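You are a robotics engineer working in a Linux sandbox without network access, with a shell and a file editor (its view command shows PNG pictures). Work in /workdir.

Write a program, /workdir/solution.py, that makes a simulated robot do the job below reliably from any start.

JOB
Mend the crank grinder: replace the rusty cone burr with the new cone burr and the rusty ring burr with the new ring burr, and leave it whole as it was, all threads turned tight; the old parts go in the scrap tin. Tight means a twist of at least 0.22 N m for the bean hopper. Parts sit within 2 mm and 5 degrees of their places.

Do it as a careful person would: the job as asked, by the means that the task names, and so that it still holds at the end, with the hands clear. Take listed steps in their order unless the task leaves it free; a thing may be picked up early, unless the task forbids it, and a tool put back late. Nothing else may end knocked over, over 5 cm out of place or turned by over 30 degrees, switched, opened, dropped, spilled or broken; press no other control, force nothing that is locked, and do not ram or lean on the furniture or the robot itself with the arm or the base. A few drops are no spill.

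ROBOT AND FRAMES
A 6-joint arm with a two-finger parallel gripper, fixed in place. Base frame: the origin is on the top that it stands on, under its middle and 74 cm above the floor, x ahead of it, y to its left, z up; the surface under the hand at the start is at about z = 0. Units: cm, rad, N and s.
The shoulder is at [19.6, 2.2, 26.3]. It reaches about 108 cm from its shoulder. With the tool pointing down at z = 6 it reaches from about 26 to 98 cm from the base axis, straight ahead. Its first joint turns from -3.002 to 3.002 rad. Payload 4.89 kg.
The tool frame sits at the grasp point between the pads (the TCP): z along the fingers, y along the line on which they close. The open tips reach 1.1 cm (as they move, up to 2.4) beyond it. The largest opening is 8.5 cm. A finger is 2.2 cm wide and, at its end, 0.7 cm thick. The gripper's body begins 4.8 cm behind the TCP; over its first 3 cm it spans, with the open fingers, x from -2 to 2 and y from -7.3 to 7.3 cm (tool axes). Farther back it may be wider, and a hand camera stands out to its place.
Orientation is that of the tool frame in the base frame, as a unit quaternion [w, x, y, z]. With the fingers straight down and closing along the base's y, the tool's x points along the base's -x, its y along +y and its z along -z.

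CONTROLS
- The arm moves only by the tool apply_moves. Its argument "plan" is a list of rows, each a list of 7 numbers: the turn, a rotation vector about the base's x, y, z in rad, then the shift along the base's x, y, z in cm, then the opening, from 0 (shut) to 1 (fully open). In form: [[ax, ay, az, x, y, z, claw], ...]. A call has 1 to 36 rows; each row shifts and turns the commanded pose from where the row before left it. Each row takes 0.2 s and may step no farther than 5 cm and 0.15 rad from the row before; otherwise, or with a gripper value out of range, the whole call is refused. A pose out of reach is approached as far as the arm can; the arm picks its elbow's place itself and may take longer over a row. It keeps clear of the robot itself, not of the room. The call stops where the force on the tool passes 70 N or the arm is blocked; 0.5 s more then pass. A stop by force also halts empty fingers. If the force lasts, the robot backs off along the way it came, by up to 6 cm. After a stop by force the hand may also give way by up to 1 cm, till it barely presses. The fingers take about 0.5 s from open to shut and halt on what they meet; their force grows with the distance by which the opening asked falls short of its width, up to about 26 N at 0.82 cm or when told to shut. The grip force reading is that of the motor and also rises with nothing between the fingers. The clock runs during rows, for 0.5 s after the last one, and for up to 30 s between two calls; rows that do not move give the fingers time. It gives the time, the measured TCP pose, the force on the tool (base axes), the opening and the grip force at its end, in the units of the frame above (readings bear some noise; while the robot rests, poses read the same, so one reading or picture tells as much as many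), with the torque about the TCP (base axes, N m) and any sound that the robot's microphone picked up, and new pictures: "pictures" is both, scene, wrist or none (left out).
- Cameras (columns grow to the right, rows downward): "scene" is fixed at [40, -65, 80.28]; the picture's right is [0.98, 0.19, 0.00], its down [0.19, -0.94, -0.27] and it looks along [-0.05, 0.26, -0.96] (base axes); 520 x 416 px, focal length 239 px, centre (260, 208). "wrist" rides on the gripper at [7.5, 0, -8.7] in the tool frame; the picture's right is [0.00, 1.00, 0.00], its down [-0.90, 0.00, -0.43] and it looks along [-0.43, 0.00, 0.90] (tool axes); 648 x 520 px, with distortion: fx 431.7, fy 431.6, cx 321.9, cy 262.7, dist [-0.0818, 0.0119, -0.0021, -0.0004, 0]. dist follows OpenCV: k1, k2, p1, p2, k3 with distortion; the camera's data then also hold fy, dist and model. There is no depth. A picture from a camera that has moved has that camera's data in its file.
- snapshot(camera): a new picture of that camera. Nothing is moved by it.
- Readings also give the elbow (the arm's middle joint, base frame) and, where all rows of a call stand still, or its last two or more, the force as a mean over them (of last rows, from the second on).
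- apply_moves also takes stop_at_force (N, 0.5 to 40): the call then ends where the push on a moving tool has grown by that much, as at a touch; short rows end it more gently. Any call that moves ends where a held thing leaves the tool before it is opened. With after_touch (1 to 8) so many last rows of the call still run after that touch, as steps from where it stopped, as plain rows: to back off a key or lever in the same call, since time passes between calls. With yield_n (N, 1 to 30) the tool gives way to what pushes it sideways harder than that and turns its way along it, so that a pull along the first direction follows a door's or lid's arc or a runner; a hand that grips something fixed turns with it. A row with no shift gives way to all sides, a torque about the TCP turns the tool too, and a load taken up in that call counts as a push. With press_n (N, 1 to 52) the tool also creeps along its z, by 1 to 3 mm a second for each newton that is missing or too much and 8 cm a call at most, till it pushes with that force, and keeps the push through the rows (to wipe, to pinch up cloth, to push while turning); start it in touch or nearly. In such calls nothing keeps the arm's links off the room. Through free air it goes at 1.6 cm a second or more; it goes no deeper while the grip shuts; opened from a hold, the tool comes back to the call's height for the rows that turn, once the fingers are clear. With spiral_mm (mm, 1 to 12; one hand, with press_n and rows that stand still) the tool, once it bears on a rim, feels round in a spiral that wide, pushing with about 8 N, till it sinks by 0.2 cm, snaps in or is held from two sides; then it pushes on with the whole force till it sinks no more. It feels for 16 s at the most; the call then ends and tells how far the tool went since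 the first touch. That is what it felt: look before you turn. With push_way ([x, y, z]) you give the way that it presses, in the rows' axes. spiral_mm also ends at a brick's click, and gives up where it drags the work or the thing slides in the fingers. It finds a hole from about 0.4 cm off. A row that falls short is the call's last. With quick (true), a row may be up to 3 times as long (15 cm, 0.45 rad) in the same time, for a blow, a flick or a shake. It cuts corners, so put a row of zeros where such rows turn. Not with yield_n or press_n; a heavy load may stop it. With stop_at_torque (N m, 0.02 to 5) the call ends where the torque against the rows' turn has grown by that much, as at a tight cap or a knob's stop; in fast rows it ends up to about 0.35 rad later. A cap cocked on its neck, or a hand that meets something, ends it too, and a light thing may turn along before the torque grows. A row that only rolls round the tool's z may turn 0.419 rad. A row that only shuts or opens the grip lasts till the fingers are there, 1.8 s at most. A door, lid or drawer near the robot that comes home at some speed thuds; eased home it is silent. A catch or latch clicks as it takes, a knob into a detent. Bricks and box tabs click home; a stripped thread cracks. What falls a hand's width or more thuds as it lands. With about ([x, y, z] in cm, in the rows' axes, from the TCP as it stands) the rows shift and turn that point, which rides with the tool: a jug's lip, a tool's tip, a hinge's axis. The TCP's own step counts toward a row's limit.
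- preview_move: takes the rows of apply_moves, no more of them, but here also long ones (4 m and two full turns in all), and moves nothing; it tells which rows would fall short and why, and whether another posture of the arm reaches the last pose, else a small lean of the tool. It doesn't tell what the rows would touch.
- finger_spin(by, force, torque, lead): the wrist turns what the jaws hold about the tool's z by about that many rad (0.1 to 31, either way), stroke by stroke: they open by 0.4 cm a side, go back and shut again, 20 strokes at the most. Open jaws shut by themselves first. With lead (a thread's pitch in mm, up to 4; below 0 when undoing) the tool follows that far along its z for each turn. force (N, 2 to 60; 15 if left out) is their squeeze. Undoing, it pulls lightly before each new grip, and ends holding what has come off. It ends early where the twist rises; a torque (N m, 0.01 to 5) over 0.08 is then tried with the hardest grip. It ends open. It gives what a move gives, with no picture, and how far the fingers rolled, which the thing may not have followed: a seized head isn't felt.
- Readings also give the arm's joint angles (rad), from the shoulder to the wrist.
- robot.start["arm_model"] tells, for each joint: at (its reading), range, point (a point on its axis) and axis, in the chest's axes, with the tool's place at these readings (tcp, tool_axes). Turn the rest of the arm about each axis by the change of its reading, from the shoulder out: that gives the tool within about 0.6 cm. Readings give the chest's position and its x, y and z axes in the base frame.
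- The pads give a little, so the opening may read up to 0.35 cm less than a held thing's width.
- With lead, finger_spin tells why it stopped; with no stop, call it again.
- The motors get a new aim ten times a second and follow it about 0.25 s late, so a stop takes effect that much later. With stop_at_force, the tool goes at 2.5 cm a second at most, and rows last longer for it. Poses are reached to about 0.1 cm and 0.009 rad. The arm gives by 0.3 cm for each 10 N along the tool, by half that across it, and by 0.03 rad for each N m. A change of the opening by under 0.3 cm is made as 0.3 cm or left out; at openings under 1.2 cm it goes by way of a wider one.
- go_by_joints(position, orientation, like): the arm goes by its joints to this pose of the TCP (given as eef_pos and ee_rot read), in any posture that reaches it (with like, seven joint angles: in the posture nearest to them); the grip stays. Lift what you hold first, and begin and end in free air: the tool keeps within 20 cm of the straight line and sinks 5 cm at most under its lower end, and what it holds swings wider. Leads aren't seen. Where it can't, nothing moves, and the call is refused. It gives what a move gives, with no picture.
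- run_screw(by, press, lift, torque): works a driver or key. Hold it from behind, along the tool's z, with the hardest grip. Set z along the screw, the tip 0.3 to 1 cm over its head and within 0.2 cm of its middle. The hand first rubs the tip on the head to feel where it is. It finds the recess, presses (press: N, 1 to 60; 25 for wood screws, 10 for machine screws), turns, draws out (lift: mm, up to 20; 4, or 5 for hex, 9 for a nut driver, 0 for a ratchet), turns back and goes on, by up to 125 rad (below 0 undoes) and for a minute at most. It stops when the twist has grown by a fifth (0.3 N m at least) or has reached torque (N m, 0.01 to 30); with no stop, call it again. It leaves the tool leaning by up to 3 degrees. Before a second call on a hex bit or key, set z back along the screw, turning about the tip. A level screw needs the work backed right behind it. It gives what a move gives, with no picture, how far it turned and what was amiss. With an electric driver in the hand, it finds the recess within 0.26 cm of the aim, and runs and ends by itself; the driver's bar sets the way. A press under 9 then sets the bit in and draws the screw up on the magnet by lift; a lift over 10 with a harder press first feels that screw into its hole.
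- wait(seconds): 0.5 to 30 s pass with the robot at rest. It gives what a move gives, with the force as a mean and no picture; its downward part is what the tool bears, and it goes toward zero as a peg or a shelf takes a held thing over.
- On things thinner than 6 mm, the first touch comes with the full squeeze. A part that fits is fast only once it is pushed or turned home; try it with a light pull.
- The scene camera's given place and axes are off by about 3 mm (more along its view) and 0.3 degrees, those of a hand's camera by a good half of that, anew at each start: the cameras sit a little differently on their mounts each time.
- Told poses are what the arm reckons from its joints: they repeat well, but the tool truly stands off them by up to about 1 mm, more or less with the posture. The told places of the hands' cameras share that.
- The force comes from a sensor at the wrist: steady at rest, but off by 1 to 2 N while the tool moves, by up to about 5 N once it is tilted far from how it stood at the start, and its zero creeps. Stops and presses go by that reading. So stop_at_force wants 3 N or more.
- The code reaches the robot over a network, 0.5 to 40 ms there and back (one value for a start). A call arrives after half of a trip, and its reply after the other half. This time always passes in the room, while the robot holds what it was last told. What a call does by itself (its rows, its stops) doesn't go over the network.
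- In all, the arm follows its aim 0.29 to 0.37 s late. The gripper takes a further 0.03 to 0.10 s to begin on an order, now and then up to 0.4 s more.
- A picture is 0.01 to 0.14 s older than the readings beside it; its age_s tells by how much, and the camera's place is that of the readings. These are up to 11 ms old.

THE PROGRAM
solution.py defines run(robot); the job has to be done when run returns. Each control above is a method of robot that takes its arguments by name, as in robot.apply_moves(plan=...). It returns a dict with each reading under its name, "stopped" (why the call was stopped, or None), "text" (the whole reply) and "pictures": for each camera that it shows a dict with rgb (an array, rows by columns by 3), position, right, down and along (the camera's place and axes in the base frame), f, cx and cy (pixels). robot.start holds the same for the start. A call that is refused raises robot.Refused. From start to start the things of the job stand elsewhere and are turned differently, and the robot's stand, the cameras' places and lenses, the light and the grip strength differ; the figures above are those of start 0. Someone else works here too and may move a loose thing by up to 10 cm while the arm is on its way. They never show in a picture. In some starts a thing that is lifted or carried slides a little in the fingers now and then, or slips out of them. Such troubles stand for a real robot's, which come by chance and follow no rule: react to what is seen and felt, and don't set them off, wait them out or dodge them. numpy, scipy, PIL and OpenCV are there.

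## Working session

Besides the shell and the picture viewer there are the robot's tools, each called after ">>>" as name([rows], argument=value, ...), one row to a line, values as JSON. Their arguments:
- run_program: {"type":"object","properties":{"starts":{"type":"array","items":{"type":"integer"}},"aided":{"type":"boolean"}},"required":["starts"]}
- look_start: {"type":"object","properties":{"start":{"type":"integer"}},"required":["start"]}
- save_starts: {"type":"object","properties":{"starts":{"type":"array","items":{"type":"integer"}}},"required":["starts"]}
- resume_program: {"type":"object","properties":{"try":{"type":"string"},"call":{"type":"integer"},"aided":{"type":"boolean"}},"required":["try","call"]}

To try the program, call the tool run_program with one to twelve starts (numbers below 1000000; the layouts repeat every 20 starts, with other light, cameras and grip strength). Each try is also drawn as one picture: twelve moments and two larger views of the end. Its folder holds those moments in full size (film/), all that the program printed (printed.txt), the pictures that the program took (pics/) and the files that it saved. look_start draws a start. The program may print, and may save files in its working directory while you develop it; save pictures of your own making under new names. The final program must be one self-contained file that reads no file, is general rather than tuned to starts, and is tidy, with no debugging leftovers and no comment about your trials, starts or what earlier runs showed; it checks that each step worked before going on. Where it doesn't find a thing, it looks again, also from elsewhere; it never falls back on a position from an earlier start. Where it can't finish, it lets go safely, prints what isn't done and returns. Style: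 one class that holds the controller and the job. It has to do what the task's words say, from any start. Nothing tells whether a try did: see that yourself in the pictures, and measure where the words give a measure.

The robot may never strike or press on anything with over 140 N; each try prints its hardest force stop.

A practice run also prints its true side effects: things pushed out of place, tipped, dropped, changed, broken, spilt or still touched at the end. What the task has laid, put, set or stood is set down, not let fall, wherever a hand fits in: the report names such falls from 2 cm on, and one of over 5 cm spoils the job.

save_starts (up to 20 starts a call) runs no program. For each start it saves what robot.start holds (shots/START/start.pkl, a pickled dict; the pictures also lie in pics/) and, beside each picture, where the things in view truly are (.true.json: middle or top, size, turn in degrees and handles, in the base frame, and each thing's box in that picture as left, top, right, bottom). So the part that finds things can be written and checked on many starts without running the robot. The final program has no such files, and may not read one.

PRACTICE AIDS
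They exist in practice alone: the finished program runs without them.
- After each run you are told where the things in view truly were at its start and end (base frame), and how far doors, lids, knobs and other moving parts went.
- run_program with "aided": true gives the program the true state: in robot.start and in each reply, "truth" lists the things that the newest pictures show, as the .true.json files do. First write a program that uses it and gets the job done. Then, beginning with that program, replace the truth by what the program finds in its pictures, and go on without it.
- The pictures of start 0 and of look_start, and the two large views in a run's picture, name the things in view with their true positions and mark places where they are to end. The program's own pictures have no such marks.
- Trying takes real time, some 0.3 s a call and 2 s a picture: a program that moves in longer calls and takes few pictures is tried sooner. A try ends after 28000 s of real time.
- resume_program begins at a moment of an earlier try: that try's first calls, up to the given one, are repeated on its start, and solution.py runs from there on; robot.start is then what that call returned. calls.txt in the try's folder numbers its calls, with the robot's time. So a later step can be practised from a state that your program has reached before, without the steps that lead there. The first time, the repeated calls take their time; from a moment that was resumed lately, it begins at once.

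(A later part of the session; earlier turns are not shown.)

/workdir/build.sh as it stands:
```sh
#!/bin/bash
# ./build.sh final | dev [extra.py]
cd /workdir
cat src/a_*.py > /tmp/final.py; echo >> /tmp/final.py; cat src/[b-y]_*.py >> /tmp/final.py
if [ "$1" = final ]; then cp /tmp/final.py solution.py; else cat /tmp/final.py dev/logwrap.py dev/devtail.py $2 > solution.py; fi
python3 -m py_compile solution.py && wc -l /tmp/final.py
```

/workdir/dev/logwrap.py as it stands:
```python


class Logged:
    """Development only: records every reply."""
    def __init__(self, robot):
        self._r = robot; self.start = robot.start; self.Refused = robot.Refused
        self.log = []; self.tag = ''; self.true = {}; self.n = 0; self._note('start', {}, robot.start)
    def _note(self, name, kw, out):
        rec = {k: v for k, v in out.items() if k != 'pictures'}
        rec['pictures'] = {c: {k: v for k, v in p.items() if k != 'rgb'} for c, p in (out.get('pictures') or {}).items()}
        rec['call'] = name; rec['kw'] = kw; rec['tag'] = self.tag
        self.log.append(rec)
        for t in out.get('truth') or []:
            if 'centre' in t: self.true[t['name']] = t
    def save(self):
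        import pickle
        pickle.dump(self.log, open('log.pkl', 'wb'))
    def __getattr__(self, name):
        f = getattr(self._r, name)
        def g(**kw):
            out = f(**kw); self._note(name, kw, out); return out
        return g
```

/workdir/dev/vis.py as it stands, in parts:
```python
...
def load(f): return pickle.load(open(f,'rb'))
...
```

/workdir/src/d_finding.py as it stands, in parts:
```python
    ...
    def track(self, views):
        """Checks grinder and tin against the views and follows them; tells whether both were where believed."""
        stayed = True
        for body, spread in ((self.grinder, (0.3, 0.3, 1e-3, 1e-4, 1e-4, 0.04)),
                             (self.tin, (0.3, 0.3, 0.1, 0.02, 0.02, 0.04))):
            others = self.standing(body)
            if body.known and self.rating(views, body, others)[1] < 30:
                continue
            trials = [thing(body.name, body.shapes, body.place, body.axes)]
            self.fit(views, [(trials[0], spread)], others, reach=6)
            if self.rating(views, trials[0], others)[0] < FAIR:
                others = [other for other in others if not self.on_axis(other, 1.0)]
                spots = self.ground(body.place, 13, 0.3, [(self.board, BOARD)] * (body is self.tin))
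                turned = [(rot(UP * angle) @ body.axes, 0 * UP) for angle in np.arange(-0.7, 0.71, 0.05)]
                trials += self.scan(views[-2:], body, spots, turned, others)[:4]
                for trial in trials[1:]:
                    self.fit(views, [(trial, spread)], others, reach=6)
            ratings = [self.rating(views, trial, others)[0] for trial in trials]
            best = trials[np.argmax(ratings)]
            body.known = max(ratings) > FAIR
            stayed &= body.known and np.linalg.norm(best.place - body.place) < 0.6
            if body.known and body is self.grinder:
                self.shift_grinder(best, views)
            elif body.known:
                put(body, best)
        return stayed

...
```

>>> run_program(starts=[0,1,4,9], aided=true)

```text
start 0: the program ran to its end; ended at 33 s after 19 calls; force stops 0; side effects: none; picture: runs/013_start0/film.png
truly, at the start (base frame, cm): new cone burr middle [46.0, -25.3, 2.8], turned 102.0 degrees; new ring burr middle [38.3, -0.6, 2.6], turned -154.0 degrees; bean hopper middle [53.4, -18.7, 17.8], turned -45.0 degrees; scrap tin top [63.6, -33.2, 1.5], turned -45.0 degrees
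truly, at the end (base frame, cm): new cone burr middle [46.0, -25.3, 2.8], turned 102.0 degrees; new ring burr middle [38.3, -0.6, 2.6], turned -154.0 degrees; bean hopper middle [53.4, -18.7, 17.8], turned -45.0 degrees; scrap tin top [63.6, -33.2, 1.5], turned -45.0 degrees; crank grinder middle [54.4, -17.7, 8.3], turned -45.0 degrees; grinder repair board middle [54.1, -18.0, 0.6], turned -45.0 degrees; grinder crank middle [62.5, -19.7, 8.1], turned to 0.0 degrees (shut 0.0, open 360.0)
truly, parts that move: grinder crank turns from 0 (shut) to 360 (open) degrees: 0 at the start, 0 to 0 on the way, 0 at the end
  [0 p2 t0 c4.7] seek_board: 0.85 [ 52.96 -18.54   0.  ]
  [4 p3 t9 c0.6] seek_board: 0.83 [ 53.48 -18.5    0.  ]
Traceback (most recent call last):
  File "solution.py", line 1239, in run
    m.mend()
    ~~~~~~^^
  File "solution.py", line 1167, in mend
    self.survey()
    ~~~~~~~~~~~^^
  File "solution.py", line 1218, in g
    try: out = f(self, *a, **k)
               ~^^^^^^^^^^^^^^^
  File "solution.py", line 904, in survey
    rating, trial = self.search(part, views, self.board.place, 34, [0])
                    ~~~~~~~~~~~^^^^^^^^^^^^^^^^^^^^^^^^^^^^^^^^^^^^^^^^
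  File "solution.py", line 1218, in g
    try: out = f(self, *a, **k)
               ~^^^^^^^^^^^^^^^
  File "solution.py", line 811, in search
    tops = [(self.board, BOARD), (self.grinder, PLATE)] + [(self.tin, TIN_FLOOR)] * self.tin.known
                                                          ~~~~~~~~~~~~~~~~~~~~~~~~^~~~~~~~~~~~~~~~
TypeError: can't multiply sequence by non-int of type 'numpy.bool'
real 35 cpu 7

start 1: the program ran to its end; ended at 37 s after 20 calls; force stops 0; side effects: none; picture: runs/013_start1/film.png
truly, at the start (base frame, cm): new cone burr middle [71.6, -17.4, 2.8], turned 154.0 degrees; new ring burr middle [85.4, -29.4, 1.6], turned -4.0 degrees; bean hopper middle [59.0, -24.5, 17.8], turned 180.0 degrees; scrap tin top [41.5, -21.5, 1.5], turned 180.0 degrees
truly, at the end (base frame, cm): new cone burr middle [71.6, -17.4, 2.8], turned 154.0 degrees; new ring burr middle [85.4, -29.4, 1.6], turned -4.0 degrees; bean hopper middle [59.0, -24.5, 17.8], turned 180.0 degrees; rusty cone burr middle [59.0, -24.5, 15.3], turned 180.0 degrees; rusty ring burr middle [59.0, -24.5, 15.1], turned 180.0 degrees; scrap tin top [41.5, -21.5, 1.5], turned 180.0 degrees; crank grinder middle [59.0, -26.0, 8.3], turned 180.0 degrees; grinder crank middle [51.9, -30.3, 8.1], turned to 0.0 degrees (shut 0.0, open 360.0); grinder repair board middle [59.0, -25.5, 0.6], turned 180.0 degrees; scrap tin middle [41.5, -21.5, 2.2], turned 180.0 degrees
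truly, parts that move: grinder crank turns from 0 (shut) to 360 (open) degrees: 0 at the start, 0 to 0 on the way, 0 at the end
  [0 p2 t0 c4.6] seek_board: 0.82 [ 58.59 -23.89   0.  ]
  [4 p3 t9 c0.6] seek_board: 0.86 [ 58.73 -24.62  -0.  ]
Traceback (most recent call last):
  File "solution.py", line 1239, in run
    m.mend()
    ~~~~~~^^
  File "solution.py", line 1167, in mend
    self.survey()
    ~~~~~~~~~~~^^
  File "solution.py", line 1218, in g
    try: out = f(self, *a, **k)
               ~^^^^^^^^^^^^^^^
  File "solution.py", line 904, in survey
    rating, trial = self.search(part, views, self.board.place, 34, [0])
                    ~~~~~~~~~~~^^^^^^^^^^^^^^^^^^^^^^^^^^^^^^^^^^^^^^^^
  File "solution.py", line 1218, in g
    try: out = f(self, *a, **k)
               ~^^^^^^^^^^^^^^^
  File "solution.py", line 811, in search
    tops = [(self.board, BOARD), (self.grinder, PLATE)] + [(self.tin, TIN_FLOOR)] * self.tin.known
                                                          ~~~~~~~~~~~~~~~~~~~~~~~~^~~~~~~~~~~~~~~~
TypeError: can't multiply sequence by non-int of type 'numpy.bool'
real 36 cpu 7

start 4: the program ran to its end; ended at 36 s after 20 calls; force stops 0; side effects: none; picture: runs/013_start4/film.png
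truly, at the start (base frame, cm): new cone burr middle [48.5, -23.1, 2.8], turned -85.0 degrees; new ring burr middle [56.9, -2.7, 2.6], turned 167.0 degrees; bean hopper middle [60.5, -18.8, 17.8], turned -45.0 degrees; scrap tin top [70.7, -33.2, 1.5], turned -45.0 degrees
truly, at the end (base frame, cm): new cone burr middle [48.5, -23.1, 2.8], turned -85.0 degrees; new ring burr middle [56.9, -2.7, 2.6], turned 167.0 degrees; bean hopper middle [60.5, -18.8, 17.8], turned -45.0 degrees; scrap tin top [70.7, -33.2, 1.5], turned -45.0 degrees; crank grinder middle [61.5, -17.7, 8.3], turned -45.0 degrees; grinder repair board middle [61.2, -18.0, 0.6], turned -45.0 degrees; grinder crank middle [69.6, -19.7, 8.1], turned to 0.0 degrees (shut 0.0, open 360.0)
truly, parts that move: grinder crank turns from 0 (shut) to 360 (open) degrees: 0 at the start, 0 to 0 on the way, 0 at the end
  [0 p2 t0 c4.8] seek_board: 0.70 [ 60.95 -17.99   0.  ]
  [4 p3 t10 c0.6] seek_board: 0.84 [ 60.53 -18.7    0.  ]
Traceback (most recent call last):
  File "solution.py", line 1239, in run
    m.mend()
    ~~~~~~^^
  File "solution.py", line 1167, in mend
    self.survey()
    ~~~~~~~~~~~^^
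  File "solution.py", line 1218, in g
    try: out = f(self, *a, **k)
               ~^^^^^^^^^^^^^^^
  File "solution.py", line 904, in survey
    rating, trial = self.search(part, views, self.board.place, 34, [0])
                    ~~~~~~~~~~~^^^^^^^^^^^^^^^^^^^^^^^^^^^^^^^^^^^^^^^^
  File "solution.py", line 1218, in g
    try: out = f(self, *a, **k)
               ~^^^^^^^^^^^^^^^
  File "solution.py", line 811, in search
    tops = [(self.board, BOARD), (self.grinder, PLATE)] + [(self.tin, TIN_FLOOR)] * self.tin.known
                                                          ~~~~~~~~~~~~~~~~~~~~~~~~^~~~~~~~~~~~~~~~
TypeError: can't multiply sequence by non-int of type 'numpy.bool'
real 36 cpu 7

start 9: the program ran to its end; ended at 33 s after 19 calls; force stops 0; side effects: none; picture: runs/013_start9/film.png
truly, at the start (base frame, cm): new cone burr middle [28.9, -47.2, 2.8], turned -97.0 degrees; new ring burr middle [35.7, -33.7, 2.6], turned -143.0 degrees; bean hopper middle [29.5, -56.0, 17.8], turned -90.0 degrees; rusty cone burr middle [29.5, -56.0, 15.3], turned -90.0 degrees; rusty ring burr middle [29.5, -56.0, 15.1], turned -90.0 degrees; scrap tin top [26.5, -73.5, 1.5], turned -90.0 degrees; crank grinder middle [31.0, -56.0, 8.3], turned -90.0 degrees; grinder crank middle [35.3, -63.1, 8.1], turned to 0.0 degrees (shut 0.0, open 360.0)
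truly, at the end (base frame, cm): new cone burr middle [28.9, -47.2, 2.8], turned -97.0 degrees; new ring burr middle [35.7, -33.7, 2.6], turned -143.0 degrees; bean hopper middle [29.5, -56.0, 17.8], turned -90.0 degrees; rusty cone burr middle [29.5, -56.0, 15.3], turned -90.0 degrees; rusty ring burr middle [29.5, -56.0, 15.1], turned -90.0 degrees; scrap tin top [26.5, -73.5, 1.5], turned -90.0 degrees; crank grinder middle [31.0, -56.0, 8.3], turned -90.0 degrees; grinder repair board middle [30.5, -56.0, 0.6], turned -90.0 degrees; grinder crank middle [35.3, -63.1, 8.1], turned to 0.0 degrees (shut 0.0, open 360.0)
truly, parts that move: grinder crank turns from 0 (shut) to 360 (open) degrees: 0 at the start, 0 to 0 on the way, 0 at the end
  [0 p2 t0 c4.8] seek_board: 0.86 [ 29.61 -56.71   0.  ]
  [4 p3 t8 c0.6] seek_board: 0.86 [ 29.58 -56.61  -0.  ]
Traceback (most recent call last):
  File "solution.py", line 1239, in run
    m.mend()
    ~~~~~~^^
  File "solution.py", line 1167, in mend
    self.survey()
    ~~~~~~~~~~~^^
  File "solution.py", line 1218, in g
    try: out = f(self, *a, **k)
               ~^^^^^^^^^^^^^^^
  File "solution.py", line 904, in survey
    rating, trial = self.search(part, views, self.board.place, 34, [0])
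                    ~~~~~~~~~~~^^^^^^^^^^^^^^^^^^^^^^^^^^^^^^^^^^^^^^^^
  File "solution.py", line 1218, in g
    try: out = f(self, *a, **k)
               ~^^^^^^^^^^^^^^^
  File "solution.py", line 811, in search
    tops = [(self.board, BOARD), (self.grinder, PLATE)] + [(self.tin, TIN_FLOOR)] * self.tin.known
                                                          ~~~~~~~~~~~~~~~~~~~~~~~~^~~~~~~~~~~~~~~~
TypeError: can't multiply sequence by non-int of type 'numpy.bool'
real 35 cpu 7
```

```bash
cd /workdir && sed -i 's/body.known = max(ratings) > FAIR/body.known = bool(max(ratings) > FAIR)/' src/d_finding.py && python3 - <<'E'
import pickle
L=pickle.load(open('runs/013_start0/log.pkl','rb'))
for r in L[:20]:
    print(r['call'], r['tag'], {k:v for k,v in r.items() if k in('would fall short','stopped','time')}, (r['text'][:200] if r['call']=='preview_move' else ''))
E
./build.sh dev
```

```text
start  {'stopped': None, 'time': 0.0} 
preview_move survey: {'stopped': None} every row is in reach
apply_moves survey: {'stopped': None, 'time': 7.4} 
apply_moves survey: {'stopped': None, 'time': 8.2} 
apply_moves survey: {'stopped': None, 'time': 9.0} 
apply_moves survey: {'stopped': None, 'time': 12.3} 
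apply_moves survey: {'stopped': None, 'time': 13.9} 
apply_moves survey: {'stopped': None, 'time': 14.7} 
apply_moves survey: {'stopped': None, 'time': 17.6} 
apply_moves survey: {'stopped': None, 'time': 18.3} 
apply_moves survey: {'stopped': None, 'time': 21.4} 
apply_moves survey: {'stopped': None, 'time': 22.2} 
apply_moves survey: {'stopped': None, 'time': 25.1} 
apply_moves survey: {'stopped': None, 'time': 25.9} 
preview_move survey: {'stopped': None} every row is in reach
apply_moves survey: {'stopped': None, 'time': 28.1} 
apply_moves survey: {'stopped': None, 'time': 28.9} 
preview_move survey: {'stopped': None} every row is in reach
apply_moves survey: {'stopped': None, 'time': 32.6} 
apply_moves survey: {'stopped': None, 'time': 33.4} 
1178 /tmp/final.py
```

>>> run_program(starts=[0,1,4,9], aided=true)

```text
start 0: the program ran to its end; ended at 408 s after 147 calls; force stops 0; side effects: none; picture: runs/014_start0/film.png
truly, at the start (base frame, cm): new cone burr middle [46.0, -25.3, 2.8], turned 102.0 degrees; new ring burr middle [38.3, -0.6, 2.6], turned -154.0 degrees; bean hopper middle [53.4, -18.7, 17.8], turned -45.0 degrees; scrap tin top [63.6, -33.2, 1.5], turned -45.0 degrees
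truly, at the end (base frame, cm): new cone burr middle [46.0, -25.3, 2.8], turned 102.0 degrees; new ring burr middle [38.3, -0.6, 2.6], turned -154.0 degrees; bean hopper middle [33.9, -15.6, 5.1], turned -70.0 degrees; rusty cone burr middle [53.3, -18.7, 15.3], turned -45.0 degrees; rusty ring burr middle [51.0, 1.3, 2.6], turned 43.0 degrees; scrap tin top [63.6, -33.2, 1.5], turned -45.0 degrees; crank grinder middle [54.4, -17.7, 8.3], turned -45.0 degrees; grinder crank middle [62.4, -19.6, 8.1], turned to 0.0 degrees (shut 0.0, open 360.0); grinder repair board middle [54.1, -18.0, 0.6], turned -45.0 degrees
truly, parts that move: grinder crank turns from 0 (shut) to 360 (open) degrees: 0 at the start, 0 to 0 on the way, 0 at the end
] lower:bean hopper above 0.03 z 1.14
  [85 p21 t292 c0.5] inspect:bean hopper True 0.75 G[-15.97 -11.52   5.13] z 1.14 err [ 0.05 -0.01  0.04] tilt 0.0/0 yaw -70.0 z0 1.1
  [92 p23 t301 c0.5] inspect:rusty ring burr True 0.77 G[-0.09 -0.01 15.07] z 13.59 err [ 0.03 -0.02 -0.01] tilt 0.0/0 yaw -45.0 z0 13.6 | grinder err [-0.01  0.02 -0.05] tilt 0.0/0 yaw -45.0 z0 1.1 off [-0.03  0.02]
Trying again with the rusty ring burr: it slipped out of the fingers.
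  [114 p27 t327 c2.3] search:rusty ring burr 1 tilts reach 13: 0.32 at G[ 0.14  0.65 15.65] err [0.56 0.3  0.57] tilt 0.0/0 yaw -45.0 z0 13.6
  [114 p27 t327 c4.7] search:rusty ring burr 2 tilts reach 13: 0.33 at G[ 0.59 -0.27 16.03] err [ 0.23 -0.68  0.94] tilt 177.1/0 yaw -45.0 z0 13.6
  [114 p27 t327 c25.6] search:rusty ring burr 12 tilts reach 13: 0.69 at G[ 0.24 -0.08 15.42] err [ 0.11 -0.3   0.34] tilt 11.3/0 yaw -45.0 z0 13.6
  [121 p29 t364 c0.4] inspect:rusty ring burr True 0.80 G[ 0.19 -0.02 15.13] z 13.67 err [ 0.12 -0.22  0.04] tilt 9.6/0 yaw -45.0 z0 13.6 | grinder err [-0.01  0.   -0.05] tilt 0.0/0 yaw -45.0 z0 1.1 off [0.49 0.03]
  [130 p30 t378 c2.8] pick_up:rusty ring burr w 4.33 grip [-0.4   0.    3.68] skew 10.2 lean 0 roll 0.1
Trying again with the rusty ring burr: the hand finds no clear way.
Trying again with the rusty ring burr: the hand finds no clear way.
Trying again with the rusty ring burr: the hand finds no clear way.
Trying again with the rusty ring burr: the hand finds no clear way.
Trying again with the rusty ring burr: the hand finds no clear way.
Trying again with the rusty ring burr: the hand finds no clear way.
Trying again with the rusty ring burr: the hand finds no clear way.
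Trying again with the rusty ring burr: the hand finds no clear way.
Trying again with the rusty ring burr: the hand finds no clear way.
Stopped: too many setbacks with the rusty ring burr. Not done: put the rusty ring burr in the tin; put the rusty cone burr in the tin; fit the new cone burr; fit the new ring burr; screw the hopper on tight; check that the rusty ring burr is still in the tin; check that the rusty cone burr is still in the tin.
  [135 p31 t394 c0.1] measure_grip:rusty ring burr 0.73 grip [0.06 0.01 3.75] skew 1.3 err [ 0.05 -0.05 -0.08] tilt 8.9/10 yaw 20.0 z0 4.7
  [140 p32 t398 c0.0] measure_grip:rusty ring burr 0.71 grip [ 0.08 -0.02  3.74] skew 1.3 err [ 0.03 -0.02 -0.05] tilt 0.2/1 yaw 43.0 z0 5.1
  [143 p32 t403 c0.0] lower:rusty ring burr above -0.09 z 1.03
real 505 cpu 115

start 1: the program ran to its end; ended at 296 s after 113 calls; force stops 0; side effects: none; picture: runs/014_start1/film.png
truly, at the start (base frame, cm): new cone burr middle [71.6, -17.4, 2.8], turned 154.0 degrees; new ring burr middle [85.4, -29.4, 1.6], turned -4.0 degrees; bean hopper middle [59.0, -24.5, 17.8], turned 180.0 degrees; scrap tin top [41.5, -21.5, 1.5], turned 180.0 degrees
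truly, at the end (base frame, cm): new cone burr middle [71.6, -17.4, 2.8], turned 154.0 degrees; new ring burr middle [85.4, -29.4, 1.6], turned -4.0 degrees; bean hopper middle [74.9, -37.0, 5.1], turned -66.0 degrees; rusty cone burr middle [59.0, -24.5, 15.3], turned -180.0 degrees; rusty ring burr middle [74.9, -25.1, 2.6], turned -157.0 degrees; scrap tin top [41.5, -21.5, 1.5], turned 180.0 degrees; crank grinder middle [59.0, -26.0, 8.3], turned -180.0 degrees; grinder crank middle [51.9, -30.3, 8.1], turned to 0.0 degrees (shut 0.0, open 360.0); grinder repair board middle [59.0, -25.5, 0.6], turned 180.0 degrees
truly, parts that move: grinder crank turns from 0 (shut) to 360 (open) degrees: 0 at the start, 0 to 0 on the way, 0 at the end
[ 0.06 -0.    5.76] skew 0.3 lean 1 roll -2.7
Trying again with the bean hopper: it slipped out of the fingers.
  [51 p15 t192 c4.0] search:bean hopper 1 tilts reach 13: 0.31 at G[-3.01  5.47  7.13] err [-15.81   1.06   3.03] tilt 0.0/90 yaw -23.0 z0 0.2
  [51 p15 t192 c5.8] search:bean hopper 2 tilts reach 13: 0.70 at G[-18.78   6.56   4.01] err [-0.04  0.01 -0.09] tilt 90.0/90 yaw -23.0 z0 0.2
  [58 p17 t210 c0.5] inspect:bean hopper True 0.70 G[-18.83   6.59   4.03] z 4.11 err [ 0.01 -0.03 -0.07] tilt 91.1/90 yaw -23.0 z0 0.2
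  [67 p18 t225 c0.4] pick_up:bean hopper w 5.91 grip [ 3.15 -0.    4.54] skew 39.9 lean 51 roll -1.3
  [72 p19 t231 c0.0] measure_grip:bean hopper 0.64 grip [ 3.   -0.    4.51] skew 38.3 err [-0.06 -0.03 -0.  ] tilt 1.6/1 yaw -66.0 z0 7.8
  [75 p19 t237 c0.0] lower:bean hopper above 0.05 z 1.14
  [85 p21 t251 c0.6] inspect:bean hopper True 0.86 G[-16.01  12.48   5.07] z 1.07 err [ 0.01  0.08 -0.03] tilt 0.0/0 yaw -66.0 z0 1.1
  [92 p23 t260 c0.6] inspect:rusty ring burr True 0.85 G[-0.04 -0.03 15.07] z 13.57 err [-0.09  0.05 -0.03] tilt 0.0/0 yaw -180.0 z0 13.6 | grinder err [-0.07  0.08 -0.05] tilt 0.0/0 yaw -180.0 z0 1.1 off [0.01 0.02]
  [101 p24 t271 c0.6] pick_up:rusty ring burr w 4.32 grip [ 0.04 -0.    3.74] skew 0.0 lean 0 roll -2.2
Trying again with the rusty ring burr: the hand finds no clear way.
Trying again with the rusty ring burr: the hand finds no clear way.
Trying again with the rusty ring burr: the hand finds no clear way.
Trying again with the rusty ring burr: the hand finds no clear way.
Trying again with the rusty ring burr: the hand finds no clear way.
Trying again with the rusty ring burr: the hand finds no clear way.
Trying again with the rusty ring burr: the hand finds no clear way.
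Trying again with the rusty ring burr: the hand finds no clear way.
Trying again with the rusty ring burr: the hand finds no clear way.
Trying again with the rusty ring burr: the hand finds no clear way.
Stopped: too many setbacks with the rusty ring burr. Not done: put the rusty ring burr in the tin; put the rusty cone burr in the tin; fit the new cone burr; fit the new ring burr; screw the hopper on tight; check that the rusty ring burr is still in the tin; check that the rusty cone burr is still in the tin.
  [106 p25 t286 c0.0] measure_grip:rusty ring burr 0.79 grip [-0.05 -0.01  3.78] skew 1.0 err [-0.02  0.03 -0.05] tilt 0.8/0 yaw -157.0 z0 5.1
  [109 p25 t291 c0.0] lower:rusty ring burr above -0.08 z 1.01
real 369 cpu 60

start 4: the program ran to its end; ended at 288 s after 88 calls; force stops 0; side effects: none; picture: runs/014_start4/film.png
truly, at the start (base frame, cm): new cone burr middle [48.5, -23.1, 2.8], turned -85.0 degrees; new ring burr middle [56.9, -2.7, 2.6], turned 167.0 degrees; bean hopper middle [60.5, -18.8, 17.8], turned -45.0 degrees; scrap tin top [70.7, -33.2, 1.5], turned -45.0 degrees
truly, at the end (base frame, cm): new cone burr middle [48.5, -23.1, 2.8], turned -85.0 degrees; new ring burr middle [56.9, -2.7, 2.6], turned 167.0 degrees; bean hopper middle [45.3, -8.5, 5.1], turned -155.0 degrees; rusty cone burr middle [61.0, -19.3, 15.3], turned -39.0 degrees; rusty ring burr middle [80.7, -24.1, 2.6], turned -39.0 degrees; scrap tin top [70.7, -33.2, 1.5], turned -45.0 degrees; grinder crank middle [70.2, -19.3, 8.1], turned to 0.0 degrees (shut 0.0, open 360.0); crank grinder middle [62.0, -18.1, 8.3], turned -39.0 degrees; grinder leaflet middle [103.2, -20.0, 13.3], turned -46.0 degrees; scrap tin middle [70.7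, -33.2, 2.2], turned -45.0 degrees; grinder repair board middle [61.2, -18.0, 0.6], turned -45.0 degrees
truly, parts that move: grinder crank turns from 0 (shut) to 360 (open) degrees: 0 at the start, 0 to 0 on the way, 0 at the end
ts thread and is still held [-14.329, -9.442]
  [38 p12 t207 c0.5] pick_up:bean hopper w 5.92 grip [0.  0.  5.7] skew 0.1 lean 1 roll -2.6
  [42 p13 t212 c0.2] measure_grip:bean hopper 0.57 grip [-0.81  0.05  6.11] skew 2.3 err [-0.14  0.17 -0.04] tilt 2.5/1 yaw -155.0 z0 7.4
Trying again with the bean hopper: the bean hopper has shifted in the fingers.
  [47 p14 t216 c0.0] measure_grip:bean hopper 0.55 grip [-0.83  0.06  6.12] skew 2.2 err [-0.05  0.11 -0.05] tilt 0.3/2 yaw -155.0 z0 7.7
  [50 p14 t222 c0.0] lower:bean hopper above 0.05 z 1.16
  [60 p16 t235 c0.6] inspect:bean hopper True 0.73 G[-17.95  -3.52   5.18] z 1.19 err [-0.07 -0.05  0.09] tilt 0.0/0 yaw -155.0 z0 1.1
  [67 p18 t244 c1.2] search:rusty ring burr 1 tilts reach 4: 0.47 at G[ 0.95  0.44 16.06] err [0.4  0.18 0.97] tilt 0.0/0 yaw -39.0 z0 13.6
  [67 p18 t244 c6.9] search:rusty ring burr 19 tilts reach 4: 0.80 at G[ 0.76 -0.   15.08] err [-0.05  0.01 -0.01] tilt 0.0/0 yaw -39.0 z0 13.6
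  [67 p18 t244 c8.7] inspect:rusty ring burr True 0.80 G[ 0.76 -0.   15.08] z 13.59 err [-0.05  0.01 -0.01] tilt 0.0/0 yaw -39.0 z0 13.6 | grinder err [-0.24  0.13 -0.05] tilt 0.0/0 yaw -39.0 z0 1.1 off [ 0.21 -0.03]
  [76 p19 t263 c0.6] pick_up:rusty ring burr w 4.29 grip [-0.02 -0.    3.67] skew 0.1 lean 0 roll 2.6
Trying again with the rusty ring burr: the hand finds no clear way.
Trying again with the rusty ring burr: the hand finds no clear way.
Trying again with the rusty ring burr: the hand finds no clear way.
Trying again with the rusty ring burr: the hand finds no clear way.
Trying again with the rusty ring burr: the hand finds no clear way.
Trying again with the rusty ring burr: the hand finds no clear way.
Trying again with the rusty ring burr: the hand finds no clear way.
Trying again with the rusty ring burr: the hand finds no clear way.
Trying again with the rusty ring burr: the hand finds no clear way.
Trying again with the rusty ring burr: the hand finds no clear way.
Stopped: too many setbacks with the rusty ring burr. Not done: put the rusty ring burr in the tin; put the rusty cone burr in the tin; fit the new cone burr; fit the new ring burr; screw the hopper on tight; check that the rusty ring burr is still in the tin; check that the rusty cone burr is still in the tin.
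  [81 p20 t278 c0.0] measure_grip:rusty ring burr 0.75 grip [-0.14 -0.03  3.71] skew 0.6 err [-0.1  -0.05 -0.02] tilt 0.4/0 yaw -39.0 z0 5.1
  [84 p20 t283 c0.0] lower:rusty ring burr above -0.05 z 1.06
real 381 cpu 57

start 9: the program ran to its end; ended at 264 s after 82 calls; force stops 0; side effects: none; picture: runs/014_start9/film.png
truly, at the start (base frame, cm): new cone burr middle [28.9, -47.2, 2.8], turned -97.0 degrees; new ring burr middle [35.7, -33.7, 2.6], turned -143.0 degrees; bean hopper middle [29.5, -56.0, 17.8], turned -90.0 degrees; rusty cone burr middle [29.5, -56.0, 15.3], turned -90.0 degrees; rusty ring burr middle [29.5, -56.0, 15.1], turned -90.0 degrees; scrap tin top [26.5, -73.5, 1.5], turned -90.0 degrees; crank grinder middle [31.0, -56.0, 8.3], turned -90.0 degrees; grinder crank middle [35.3, -63.1, 8.1], turned to 0.0 degrees (shut 0.0, open 360.0)
truly, at the end (base frame, cm): new cone burr middle [28.9, -47.2, 2.8], turned -97.0 degrees; new ring burr middle [35.7, -33.7, 2.6], turned -143.0 degrees; bean hopper middle [21.9, -36.1, 5.1], turned 149.0 degrees; rusty cone burr middle [29.5, -56.0, 15.3], turned -90.0 degrees; rusty ring burr middle [41.9, -42.0, 2.6], turned -150.0 degrees; scrap tin top [26.5, -73.5, 1.5], turned -90.0 degrees; crank grinder middle [31.0, -56.0, 8.3], turned -90.0 degrees; grinder crank middle [35.3, -63.1, 8.1], turned to 0.0 degrees (shut 0.0, open 360.0); grinder repair board middle [30.5, -56.0, 0.6], turned -90.0 degrees
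truly, parts that move: grinder crank turns from 0 (shut) to 360 (open) degrees: 0 at the start, 0 to 0 on the way, 0 at the end
 0.05] tilt 0.3/0 yaw -90.0 z0 1.1 | bean hopper err [-0.04 -0.04 -0.04] tilt 0.0/0 yaw -90.0 z0 13.8 | new cone burr err [-0.07 -0.13  0.01] tilt 0.0/0 yaw -97.0 z0 1.1 | new ring burr err [-0.13 -0.09 -0.12] tilt 0.0/0 yaw -143.0 z0 1.1
  [26 p11 t71 c0.8] inspect:bean hopper True 0.84 G[-0.1   0.02 17.79] z 13.79 err [-0.02 -0.05 -0.01] tilt 0.0/0 yaw -90.0 z0 13.8 | grinder err [-0.03 -0.14 -0.05] tilt 0.0/0 yaw -90.0 z0 1.1 off [-0.1   0.02]
  [36 p12 t193 c0.1] spin: it has come off its thread and is still held [-17.453, -6.301]
  [37 p12 t195 c0.5] pick_up:bean hopper w 5.88 grip [ 0.01 -0.    5.81] skew 0.3 lean 1 roll -2.7
  [41 p13 t200 c0.0] measure_grip:bean hopper 0.55 grip [ 0.04 -0.03  5.78] skew 0.2 err [-0.09 -0.15  0.35] tilt 0.4/1 yaw 149.0 z0 7.5
  [44 p13 t205 c0.0] lower:bean hopper above 0.36 z 1.45
  [54 p15 t216 c0.6] inspect:bean hopper True 0.82 G[-20.01  -7.5    5.12] z 1.11 err [-0.05 -0.09  0.01] tilt 0.0/0 yaw 149.0 z0 1.1
  [61 p17 t226 c0.6] inspect:rusty ring burr True 0.83 G[-0.07 -0.03 15.08] z 13.58 err [-0.06 -0.09 -0.02] tilt 0.0/0 yaw -90.0 z0 13.6 | grinder err [ 0.23 -0.16 -0.05] tilt 0.0/0 yaw -90.0 z0 1.1 off [-0.08 -0.29]
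  [70 p18 t236 c0.6] pick_up:rusty ring burr w 4.32 grip [-0.03 -0.    3.71] skew 0.2 lean 0 roll -2.4
Trying again with the rusty ring burr: the hand finds no clear way.
Trying again with the rusty ring burr: the hand finds no clear way.
Trying again with the rusty ring burr: the hand finds no clear way.
Trying again with the rusty ring burr: the hand finds no clear way.
Trying again with the rusty ring burr: the hand finds no clear way.
Trying again with the rusty ring burr: the hand finds no clear way.
Trying again with the rusty ring burr: the hand finds no clear way.
Trying again with the rusty ring burr: the hand finds no clear way.
Trying again with the rusty ring burr: the hand finds no clear way.
Trying again with the rusty ring burr: the hand finds no clear way.
Stopped: too many setbacks with the rusty ring burr. Not done: put the rusty ring burr in the tin; put the rusty cone burr in the tin; fit the new cone burr; fit the new ring burr; screw the hopper on tight; check that the rusty ring burr is still in the tin; check that the rusty cone burr is still in the tin.
  [75 p19 t254 c0.0] measure_grip:rusty ring burr 0.77 grip [-0.11  0.03  3.8 ] skew 0.4 err [ 0.03 -0.04 -0.02] tilt 0.3/0 yaw -150.0 z0 5.0
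  [78 p19 t259 c0.0] lower:rusty ring burr above -0.07 z 1.02
real 340 cpu 52
```

```bash
cd /workdir; for s in 0 1 4 9; do echo == $s; grep -v "no clear way" runs/014_start$s/printed.txt | cut -c1-600 | head -24; done; python3 - <<'E'
import pickle,collections
c=collections.Counter()
for s in (0,1,4,9):
    L=pickle.load(open(f'runs/014_start{s}/log.pkl','rb'))
    for r in L:
        if r['call']=='preview_move': c[r['text'][:300]+' KEYS '+str([k for k in r if k not in('text','kw','tag','call','pictures','truth')])]+=1
        elif r['stopped']: c['STOP '+r['stopped']]+=1
for k,v in c.items(): print(v,k)
E
```

```text
== 0
  [0 p2 t0 c4.9] seek_board: 0.85 [ 52.96 -18.54   0.  ]
  [4 p3 t9 c0.6] seek_board: 0.84 [ 53.49 -18.51   0.  ]
  [19 p9 t34 c12.6] search:new cone burr 1 tilts reach 34: 0.61 at G[-0.61 -9.93  2.72] err [-0.06 -0.05 -0.06] tilt 0.0/0 yaw 102.0 z0 1.1
  [19 p9 t34 c16.3] search:new ring burr 1 tilts reach 34: 0.72 at G[-23.52   2.19   2.55] err [ 0.02  0.01 -0.03] tilt 0.0/0 yaw -154.0 z0 1.1
  [19 p9 t34 c35.7] survey: mount [ 0.04 -0.13  0.21] [ 0.12 -0.15 -0.1 ] | grinder err [ 0.06 -0.01 -0.05] tilt 0.0/0 yaw -45.0 z0 1.1 | scrap tin err [ 0.04 -0.09 -0.11] tilt 0.2/0 yaw -45.0 z0 1.1 | bean hopper err [-0.01 -0.08 -0.02] tilt 0.0/0 yaw -45.0 z0 13.8 | new cone burr err [-0.06 -0.05 -0.06] tilt 0.0/0 yaw 102.0 z0 1.1 | new ring burr err [ 0.02  0.01 -0.03] tilt 0.0/0 yaw -154.0 z0 1.1
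  [26 p11 t71 c0.7] inspect:bean hopper True 0.78 G[ 0.01 -0.   17.77] z 13.79 err [ 0.   -0.07 -0.01] tilt 0.0/0 yaw -45.0 z0 13.8 | grinder err [ 0.06 -0.01 -0.05] tilt 0.0/0 yaw -45.0 z0 1.1 off [0. 0.]
  [36 p12 t197 c0.1] spin: it has come off its thread and is still held [-13.265, -9.442]
  [37 p12 t198 c0.5] pick_up:bean hopper w 5.75 grip [-0.04  0.    5.78] skew 0.5 lean 0 roll -2.7
Trying again with the bean hopper: it slipped out of the fingers.
  [51 p15 t215 c4.3] search:bean hopper 1 tilts reach 13: 0.40 at G[ 0.56  0.22 19.  ] err [ 0.05 -0.11  0.22] tilt 0.0/6 yaw 131.0 z0 14.4
  [58 p17 t228 c2.4] search:bean hopper 1 tilts reach 7: 0.53 at G[ 0.72  0.43 18.79] err [ 0.31 -0.07  0.01] tilt 0.0/6 yaw 131.0 z0 14.4
  [58 p17 t228 c20.8] search:bean hopper 19 tilts reach 7: 0.60 at G[ 0.55  0.33 18.62] err [ 0.12 -0.02 -0.17] tilt 9.0/6 yaw 131.0 z0 14.4
  [58 p17 t228 c23.9] inspect:bean hopper True 0.60 G[ 0.55  0.33 18.62] z 14.68 err [ 0.12 -0.02 -0.17] tilt 9.0/6 yaw 131.0 z0 14.4 | grinder err [ 0.06 -0.01 -0.05] tilt 0.0/0 yaw -45.0 z0 1.1 off [ 0.09 -0.09]
  [67 p18 t269 c0.0] spin: it has come off its thread and is still held [-3.665]
  [68 p18 t271 c0.5] pick_up:bean hopper w 5.92 grip [ 0.06 -0.    5.75] skew 0.0 lean 9 roll -2.6
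  [72 p19 t275 c0.1] measure_grip:bean hopper 0.55 grip [0.18 0.01 5.54] skew 0.3 err [-0.02  0.01  0.05] tilt 0.4/1 yaw -70.0 z0 7.9
  [75 p19 t281 c0.0] lower:bean hopper above 0.03 z 1.14
  [85 p21 t292 c0.5] inspect:bean hopper True 0.75 G[-15.97 -11.52   5.13] z 1.14 err [ 0.05 -0.01  0.04] tilt 0.0/0 yaw -70.0 z0 1.1
  [92 p23 t301 c0.5] inspect:rusty ring burr True 0.77 G[-0.09 -0.01 15.07] z 13.59 err [ 0.03 -0.02 -0.01] tilt 0.0/0 yaw -45.0 z0 13.6 | grinder err [-0.01  0.02 -0.05] tilt 0.0/0 yaw -45.0 z0 1.1 off [-0.03  0.02]
Trying again with the rusty ring burr: it slipped out of the fingers.
  [114 p27 t327 c2.3] search:rusty ring burr 1 tilts reach 13: 0.32 at G[ 0.14  0.65 15.65] err [0.56 0.3  0.57] tilt 0.0/0 yaw -45.0 z0 13.6
  [114 p27 t327 c4.7] search:rusty ring burr 2 tilts reach 13: 0.33 at G[ 0.59 -0.27 16.03] err [ 0.23 -0.68  0.94] tilt 177.1/0 yaw -45.0 z0 13.6
  [114 p27 t327 c25.6] search:rusty ring burr 12 tilts reach 13: 0.69 at G[ 0.24 -0.08 15.42] err [ 0.11 -0.3   0.34] tilt 11.3/0 yaw -45.0 z0 13.6
  [121 p29 t364 c0.4] inspect:rusty ring burr True 0.80 G[ 0.19 -0.02 15.13] z 13.67 err [ 0.12 -0.22  0.04] tilt 9.6/0 yaw -45.0 z0 13.6 | grinder err [-0.01  0.   -0.05] tilt 0.0/0 yaw -45.0 z0 1.1 off [0.49 0.03]
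== 1
  [0 p2 t0 c4.9] seek_board: 0.82 [ 58.59 -23.89   0.  ]
  [4 p3 t9 c0.6] seek_board: 0.87 [ 58.71 -24.59  -0.  ]
  [19 p9 t36 c12.2] search:new cone burr 1 tilts reach 34: 0.60 at G[-12.65  -7.08   2.79] err [-0.1   0.03 -0.01] tilt 0.0/0 yaw 154.0 z0 1.1
  [19 p9 t36 c15.5] search:new ring burr 1 tilts reach 34: 0.72 at G[-26.45   4.95   1.57] err [-0.07  0.03 -0.04] tilt 3.8/4 yaw -4.0 z0 0.0
  [19 p9 t36 c34.5] survey: mount [-0.01 -0.11  0.07] [-0.15  0.18 -0.19] | grinder err [-0.13  0.03 -0.05] tilt 0.0/0 yaw 180.0 z0 1.1 | scrap tin err [-0.14 -0.   -0.03] tilt 0.1/0 yaw 180.0 z0 1.1 | bean hopper err [-0.03  0.01 -0.06] tilt 0.0/0 yaw 180.0 z0 13.8 | new cone burr err [-0.1   0.03 -0.01] tilt 0.0/0 yaw 154.0 z0 1.1 | new ring burr err [-0.07  0.03 -0.04] tilt 3.8/4 yaw -4.0 z0 0.0
  [26 p11 t72 c0.7] inspect:bean hopper True 0.84 G[-0.11  0.02 17.75] z 13.75 err [-0.02  0.01 -0.05] tilt 0.0/0 yaw 180.0 z0 13.8 | grinder err [-0.13  0.03 -0.05] tilt 0.0/0 yaw 180.0 z0 1.1 off [-0.11  0.02]
  [36 p12 t171 c0.1] spin: it has come off its thread and is still held [-17.453, -3.142]
  [37 p12 t173 c0.5] pick_up:bean hopper w 5.91 grip [ 0.06 -0.    5.76] skew 0.3 lean 1 roll -2.7
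Trying again with the bean hopper: it slipped out of the fingers.
  [51 p15 t192 c4.0] search:bean hopper 1 tilts reach 13: 0.31 at G[-3.01  5.47  7.13] err [-15.81   1.06   3.03] tilt 0.0/90 yaw -23.0 z0 0.2
  [51 p15 t192 c5.8] search:bean hopper 2 tilts reach 13: 0.70 at G[-18.78   6.56   4.01] err [-0.04  0.01 -0.09] tilt 90.0/90 yaw -23.0 z0 0.2
  [58 p17 t210 c0.5] inspect:bean hopper True 0.70 G[-18.83   6.59   4.03] z 4.11 err [ 0.01 -0.03 -0.07] tilt 91.1/90 yaw -23.0 z0 0.2
  [67 p18 t225 c0.4] pick_up:bean hopper w 5.91 grip [ 3.15 -0.    4.54] skew 39.9 lean 51 roll -1.3
  [72 p19 t231 c0.0] measure_grip:bean hopper 0.64 grip [ 3.   -0.    4.51] skew 38.3 err [-0.06 -0.03 -0.  ] tilt 1.6/1 yaw -66.0 z0 7.8
  [75 p19 t237 c0.0] lower:bean hopper above 0.05 z 1.14
  [85 p21 t251 c0.6] inspect:bean hopper True 0.86 G[-16.01  12.48   5.07] z 1.07 err [ 0.01  0.08 -0.03] tilt 0.0/0 yaw -66.0 z0 1.1
  [92 p23 t260 c0.6] inspect:rusty ring burr True 0.85 G[-0.04 -0.03 15.07] z 13.57 err [-0.09  0.05 -0.03] tilt 0.0/0 yaw -180.0 z0 13.6 | grinder err [-0.07  0.08 -0.05] tilt 0.0/0 yaw -180.0 z0 1.1 off [0.01 0.02]
  [101 p24 t271 c0.6] pick_up:rusty ring burr w 4.32 grip [ 0.04 -0.    3.74] skew 0.0 lean 0 roll -2.2
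Stopped: too many setbacks with the rusty ring burr. Not done: put the rusty ring burr in the tin; put the rusty cone burr in the tin; fit the new cone burr; fit the new ring burr; screw the hopper on tight; check that the rusty ring burr is still in the tin; check that the rusty cone burr is still in the tin.
  [106 p25 t286 c0.0] measure_grip:rusty ring burr 0.79 grip [-0.05 -0.01  3.78] skew 1.0 err [-0.02  0.03 -0.05] tilt 0.8/0 yaw -157.0 z0 5.1
  [109 p25 t291 c0.0] lower:rusty ring burr above -0.08 z 1.01
real 369 cpu 60
== 4
  [0 p2 t0 c4.9] seek_board: 0.70 [ 60.95 -17.99   0.  ]
  [4 p3 t10 c0.6] seek_board: 0.86 [ 60.52 -18.71   0.  ]
  [20 p9 t36 c12.3] search:new cone burr 1 tilts reach 34: 0.77 at G[ -5.44 -11.5    2.79] err [-0.06  0.06 -0.  ] tilt 0.0/0 yaw -85.0 z0 1.1
  [20 p9 t36 c15.8] search:new ring burr 1 tilts reach 34: 0.66 at G[-13.9    8.81   2.57] err [-0.08  0.   -0.02] tilt 0.0/0 yaw 167.0 z0 1.1
  [20 p9 t36 c34.8] survey: mount [ 0.04 -0.11  0.19] [ 0.04  0.08 -0.12] | grinder err [-0.02  0.01 -0.05] tilt 0.0/0 yaw -45.0 z0 1.1 | scrap tin err [-0.01 -0.07 -0.01] tilt 0.3/0 yaw -45.0 z0 1.1 | bean hopper err [-0.1   0.04  0.01] tilt 0.0/0 yaw -45.0 z0 13.8 | new cone burr err [-0.06  0.06 -0.  ] tilt 0.0/0 yaw -85.0 z0 1.1 | new ring burr err [-0.08  0.   -0.02] tilt 0.0/0 yaw 167.0 z0 1.1
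  [27 p11 t73 c0.7] inspect:bean hopper True 0.82 G[-0.02 -0.03 17.83] z 13.84 err [-0.12  0.03  0.04] tilt 0.0/0 yaw -45.0 z0 13.8 | grinder err [-0.02  0.01 -0.05] tilt 0.0/0 yaw -45.0 z0 1.1 off [-0.02 -0.03]
  [37 p12 t206 c0.1] spin: it has come off its thread and is still held [-14.329, -9.442]
  [38 p12 t207 c0.5] pick_up:bean hopper w 5.92 grip [0.  0.  5.7] skew 0.1 lean 1 roll -2.6
  [42 p13 t212 c0.2] measure_grip:bean hopper 0.57 grip [-0.81  0.05  6.11] skew 2.3 err [-0.14  0.17 -0.04] tilt 2.5/1 yaw -155.0 z0 7.4
Trying again with the bean hopper: the bean hopper has shifted in the fingers.
  [47 p14 t216 c0.0] measure_grip:bean hopper 0.55 grip [-0.83  0.06  6.12] skew 2.2 err [-0.05  0.11 -0.05] tilt 0.3/2 yaw -155.0 z0 7.7
  [50 p14 t222 c0.0] lower:bean hopper above 0.05 z 1.16
  [60 p16 t235 c0.6] inspect:bean hopper True 0.73 G[-17.95  -3.52   5.18] z 1.19 err [-0.07 -0.05  0.09] tilt 0.0/0 yaw -155.0 z0 1.1
  [67 p18 t244 c1.2] search:rusty ring burr 1 tilts reach 4: 0.47 at G[ 0.95  0.44 16.06] err [0.4  0.18 0.97] tilt 0.0/0 yaw -39.0 z0 13.6
  [67 p18 t244 c6.9] search:rusty ring burr 19 tilts reach 4: 0.80 at G[ 0.76 -0.   15.08] err [-0.05  0.01 -0.01] tilt 0.0/0 yaw -39.0 z0 13.6
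  [67 p18 t244 c8.7] inspect:rusty ring burr True 0.80 G[ 0.76 -0.   15.08] z 13.59 err [-0.05  0.01 -0.01] tilt 0.0/0 yaw -39.0 z0 13.6 | grinder err [-0.24  0.13 -0.05] tilt 0.0/0 yaw -39.0 z0 1.1 off [ 0.21 -0.03]
  [76 p19 t263 c0.6] pick_up:rusty ring burr w 4.29 grip [-0.02 -0.    3.67] skew 0.1 lean 0 roll 2.6
Stopped: too many setbacks with the rusty ring burr. Not done: put the rusty ring burr in the tin; put the rusty cone burr in the tin; fit the new cone burr; fit the new ring burr; screw the hopper on tight; check that the rusty ring burr is still in the tin; check that the rusty cone burr is still in the tin.
  [81 p20 t278 c0.0] measure_grip:rusty ring burr 0.75 grip [-0.14 -0.03  3.71] skew 0.6 err [-0.1  -0.05 -0.02] tilt 0.4/0 yaw -39.0 z0 5.1
  [84 p20 t283 c0.0] lower:rusty ring burr above -0.05 z 1.06
real 381 cpu 57
== 9
  [0 p2 t0 c4.7] seek_board: 0.86 [ 29.61 -56.71   0.  ]
  [4 p3 t8 c0.7] seek_board: 0.87 [ 29.59 -56.62  -0.  ]
  [19 p9 t33 c13.2] search:new cone burr 1 tilts reach 34: 0.55 at G[-8.83 -0.58  2.82] err [-0.07 -0.13  0.01] tilt 0.0/0 yaw -97.0 z0 1.1
  [19 p9 t33 c16.4] search:new ring burr 1 tilts reach 34: 0.68 at G[-22.33   6.23   2.49] err [-0.13 -0.09 -0.12] tilt 0.0/0 yaw -143.0 z0 1.1
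  [19 p9 t33 c36.2] survey: mount [-0.05 -0.08 -0.04] [-0.11  0.47 -0.09] | grinder err [-0.03 -0.14 -0.05] tilt 0.0/0 yaw -90.0 z0 1.1 | scrap tin err [ 0.07 -0.15  0.05] tilt 0.3/0 yaw -90.0 z0 1.1 | bean hopper err [-0.04 -0.04 -0.04] tilt 0.0/0 yaw -90.0 z0 13.8 | new cone burr err [-0.07 -0.13  0.01] tilt 0.0/0 yaw -97.0 z0 1.1 | new ring burr err [-0.13 -0.09 -0.12] tilt 0.0/0 yaw -143.0 z0 1.1
  [26 p11 t71 c0.8] inspect:bean hopper True 0.84 G[-0.1   0.02 17.79] z 13.79 err [-0.02 -0.05 -0.01] tilt 0.0/0 yaw -90.0 z0 13.8 | grinder err [-0.03 -0.14 -0.05] tilt 0.0/0 yaw -90.0 z0 1.1 off [-0.1   0.02]
  [36 p12 t193 c0.1] spin: it has come off its thread and is still held [-17.453, -6.301]
  [37 p12 t195 c0.5] pick_up:bean hopper w 5.88 grip [ 0.01 -0.    5.81] skew 0.3 lean 1 roll -2.7
  [41 p13 t200 c0.0] measure_grip:bean hopper 0.55 grip [ 0.04 -0.03  5.78] skew 0.2 err [-0.09 -0.15  0.35] tilt 0.4/1 yaw 149.0 z0 7.5
  [44 p13 t205 c0.0] lower:bean hopper above 0.36 z 1.45
  [54 p15 t216 c0.6] inspect:bean hopper True 0.82 G[-20.01  -7.5    5.12] z 1.11 err [-0.05 -0.09  0.01] tilt 0.0/0 yaw 149.0 z0 1.1
  [61 p17 t226 c0.6] inspect:rusty ring burr True 0.83 G[-0.07 -0.03 15.08] z 13.58 err [-0.06 -0.09 -0.02] tilt 0.0/0 yaw -90.0 z0 13.6 | grinder err [ 0.23 -0.16 -0.05] tilt 0.0/0 yaw -90.0 z0 1.1 off [-0.08 -0.29]
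  [70 p18 t236 c0.6] pick_up:rusty ring burr w 4.32 grip [-0.03 -0.    3.71] skew 0.2 lean 0 roll -2.4
Stopped: too many setbacks with the rusty ring burr. Not done: put the rusty ring burr in the tin; put the rusty cone burr in the tin; fit the new cone burr; fit the new ring burr; screw the hopper on tight; check that the rusty ring burr is still in the tin; check that the rusty cone burr is still in the tin.
  [75 p19 t254 c0.0] measure_grip:rusty ring burr 0.77 grip [-0.11  0.03  3.8 ] skew 0.4 err [ 0.03 -0.04 -0.02] tilt 0.3/0 yaw -150.0 z0 5.0
  [78 p19 t259 c0.0] lower:rusty ring burr above -0.07 z 1.02
real 340 cpu 52
74 every row is in reach KEYS ['stopped', 'every row is in reach']
5 STOP it has come off its thread and is still held
1 STOP stopped in row 1: the held thing left the tool; the commanded pose is now the measured one
3 STOP stopped in row 6: the force on the tool changed by as much as was asked; the commanded pose now lies on the row's line, as far along as the tool got
1 STOP stopped in row 2: the held thing left the tool; the commanded pose is now the measured one
4 STOP stopped in row 7: the force on the tool changed by as much as was asked; the commanded pose now lies on the row's line, as far along as the tool got
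1 STOP stopped in row 6: the held thing left the tool; the commanded pose is now the measured one
1 STOP stopped in row 4: the force on the tool changed by as much as was asked; the commanded pose now lies on the row's line, as far along as the tool got
```

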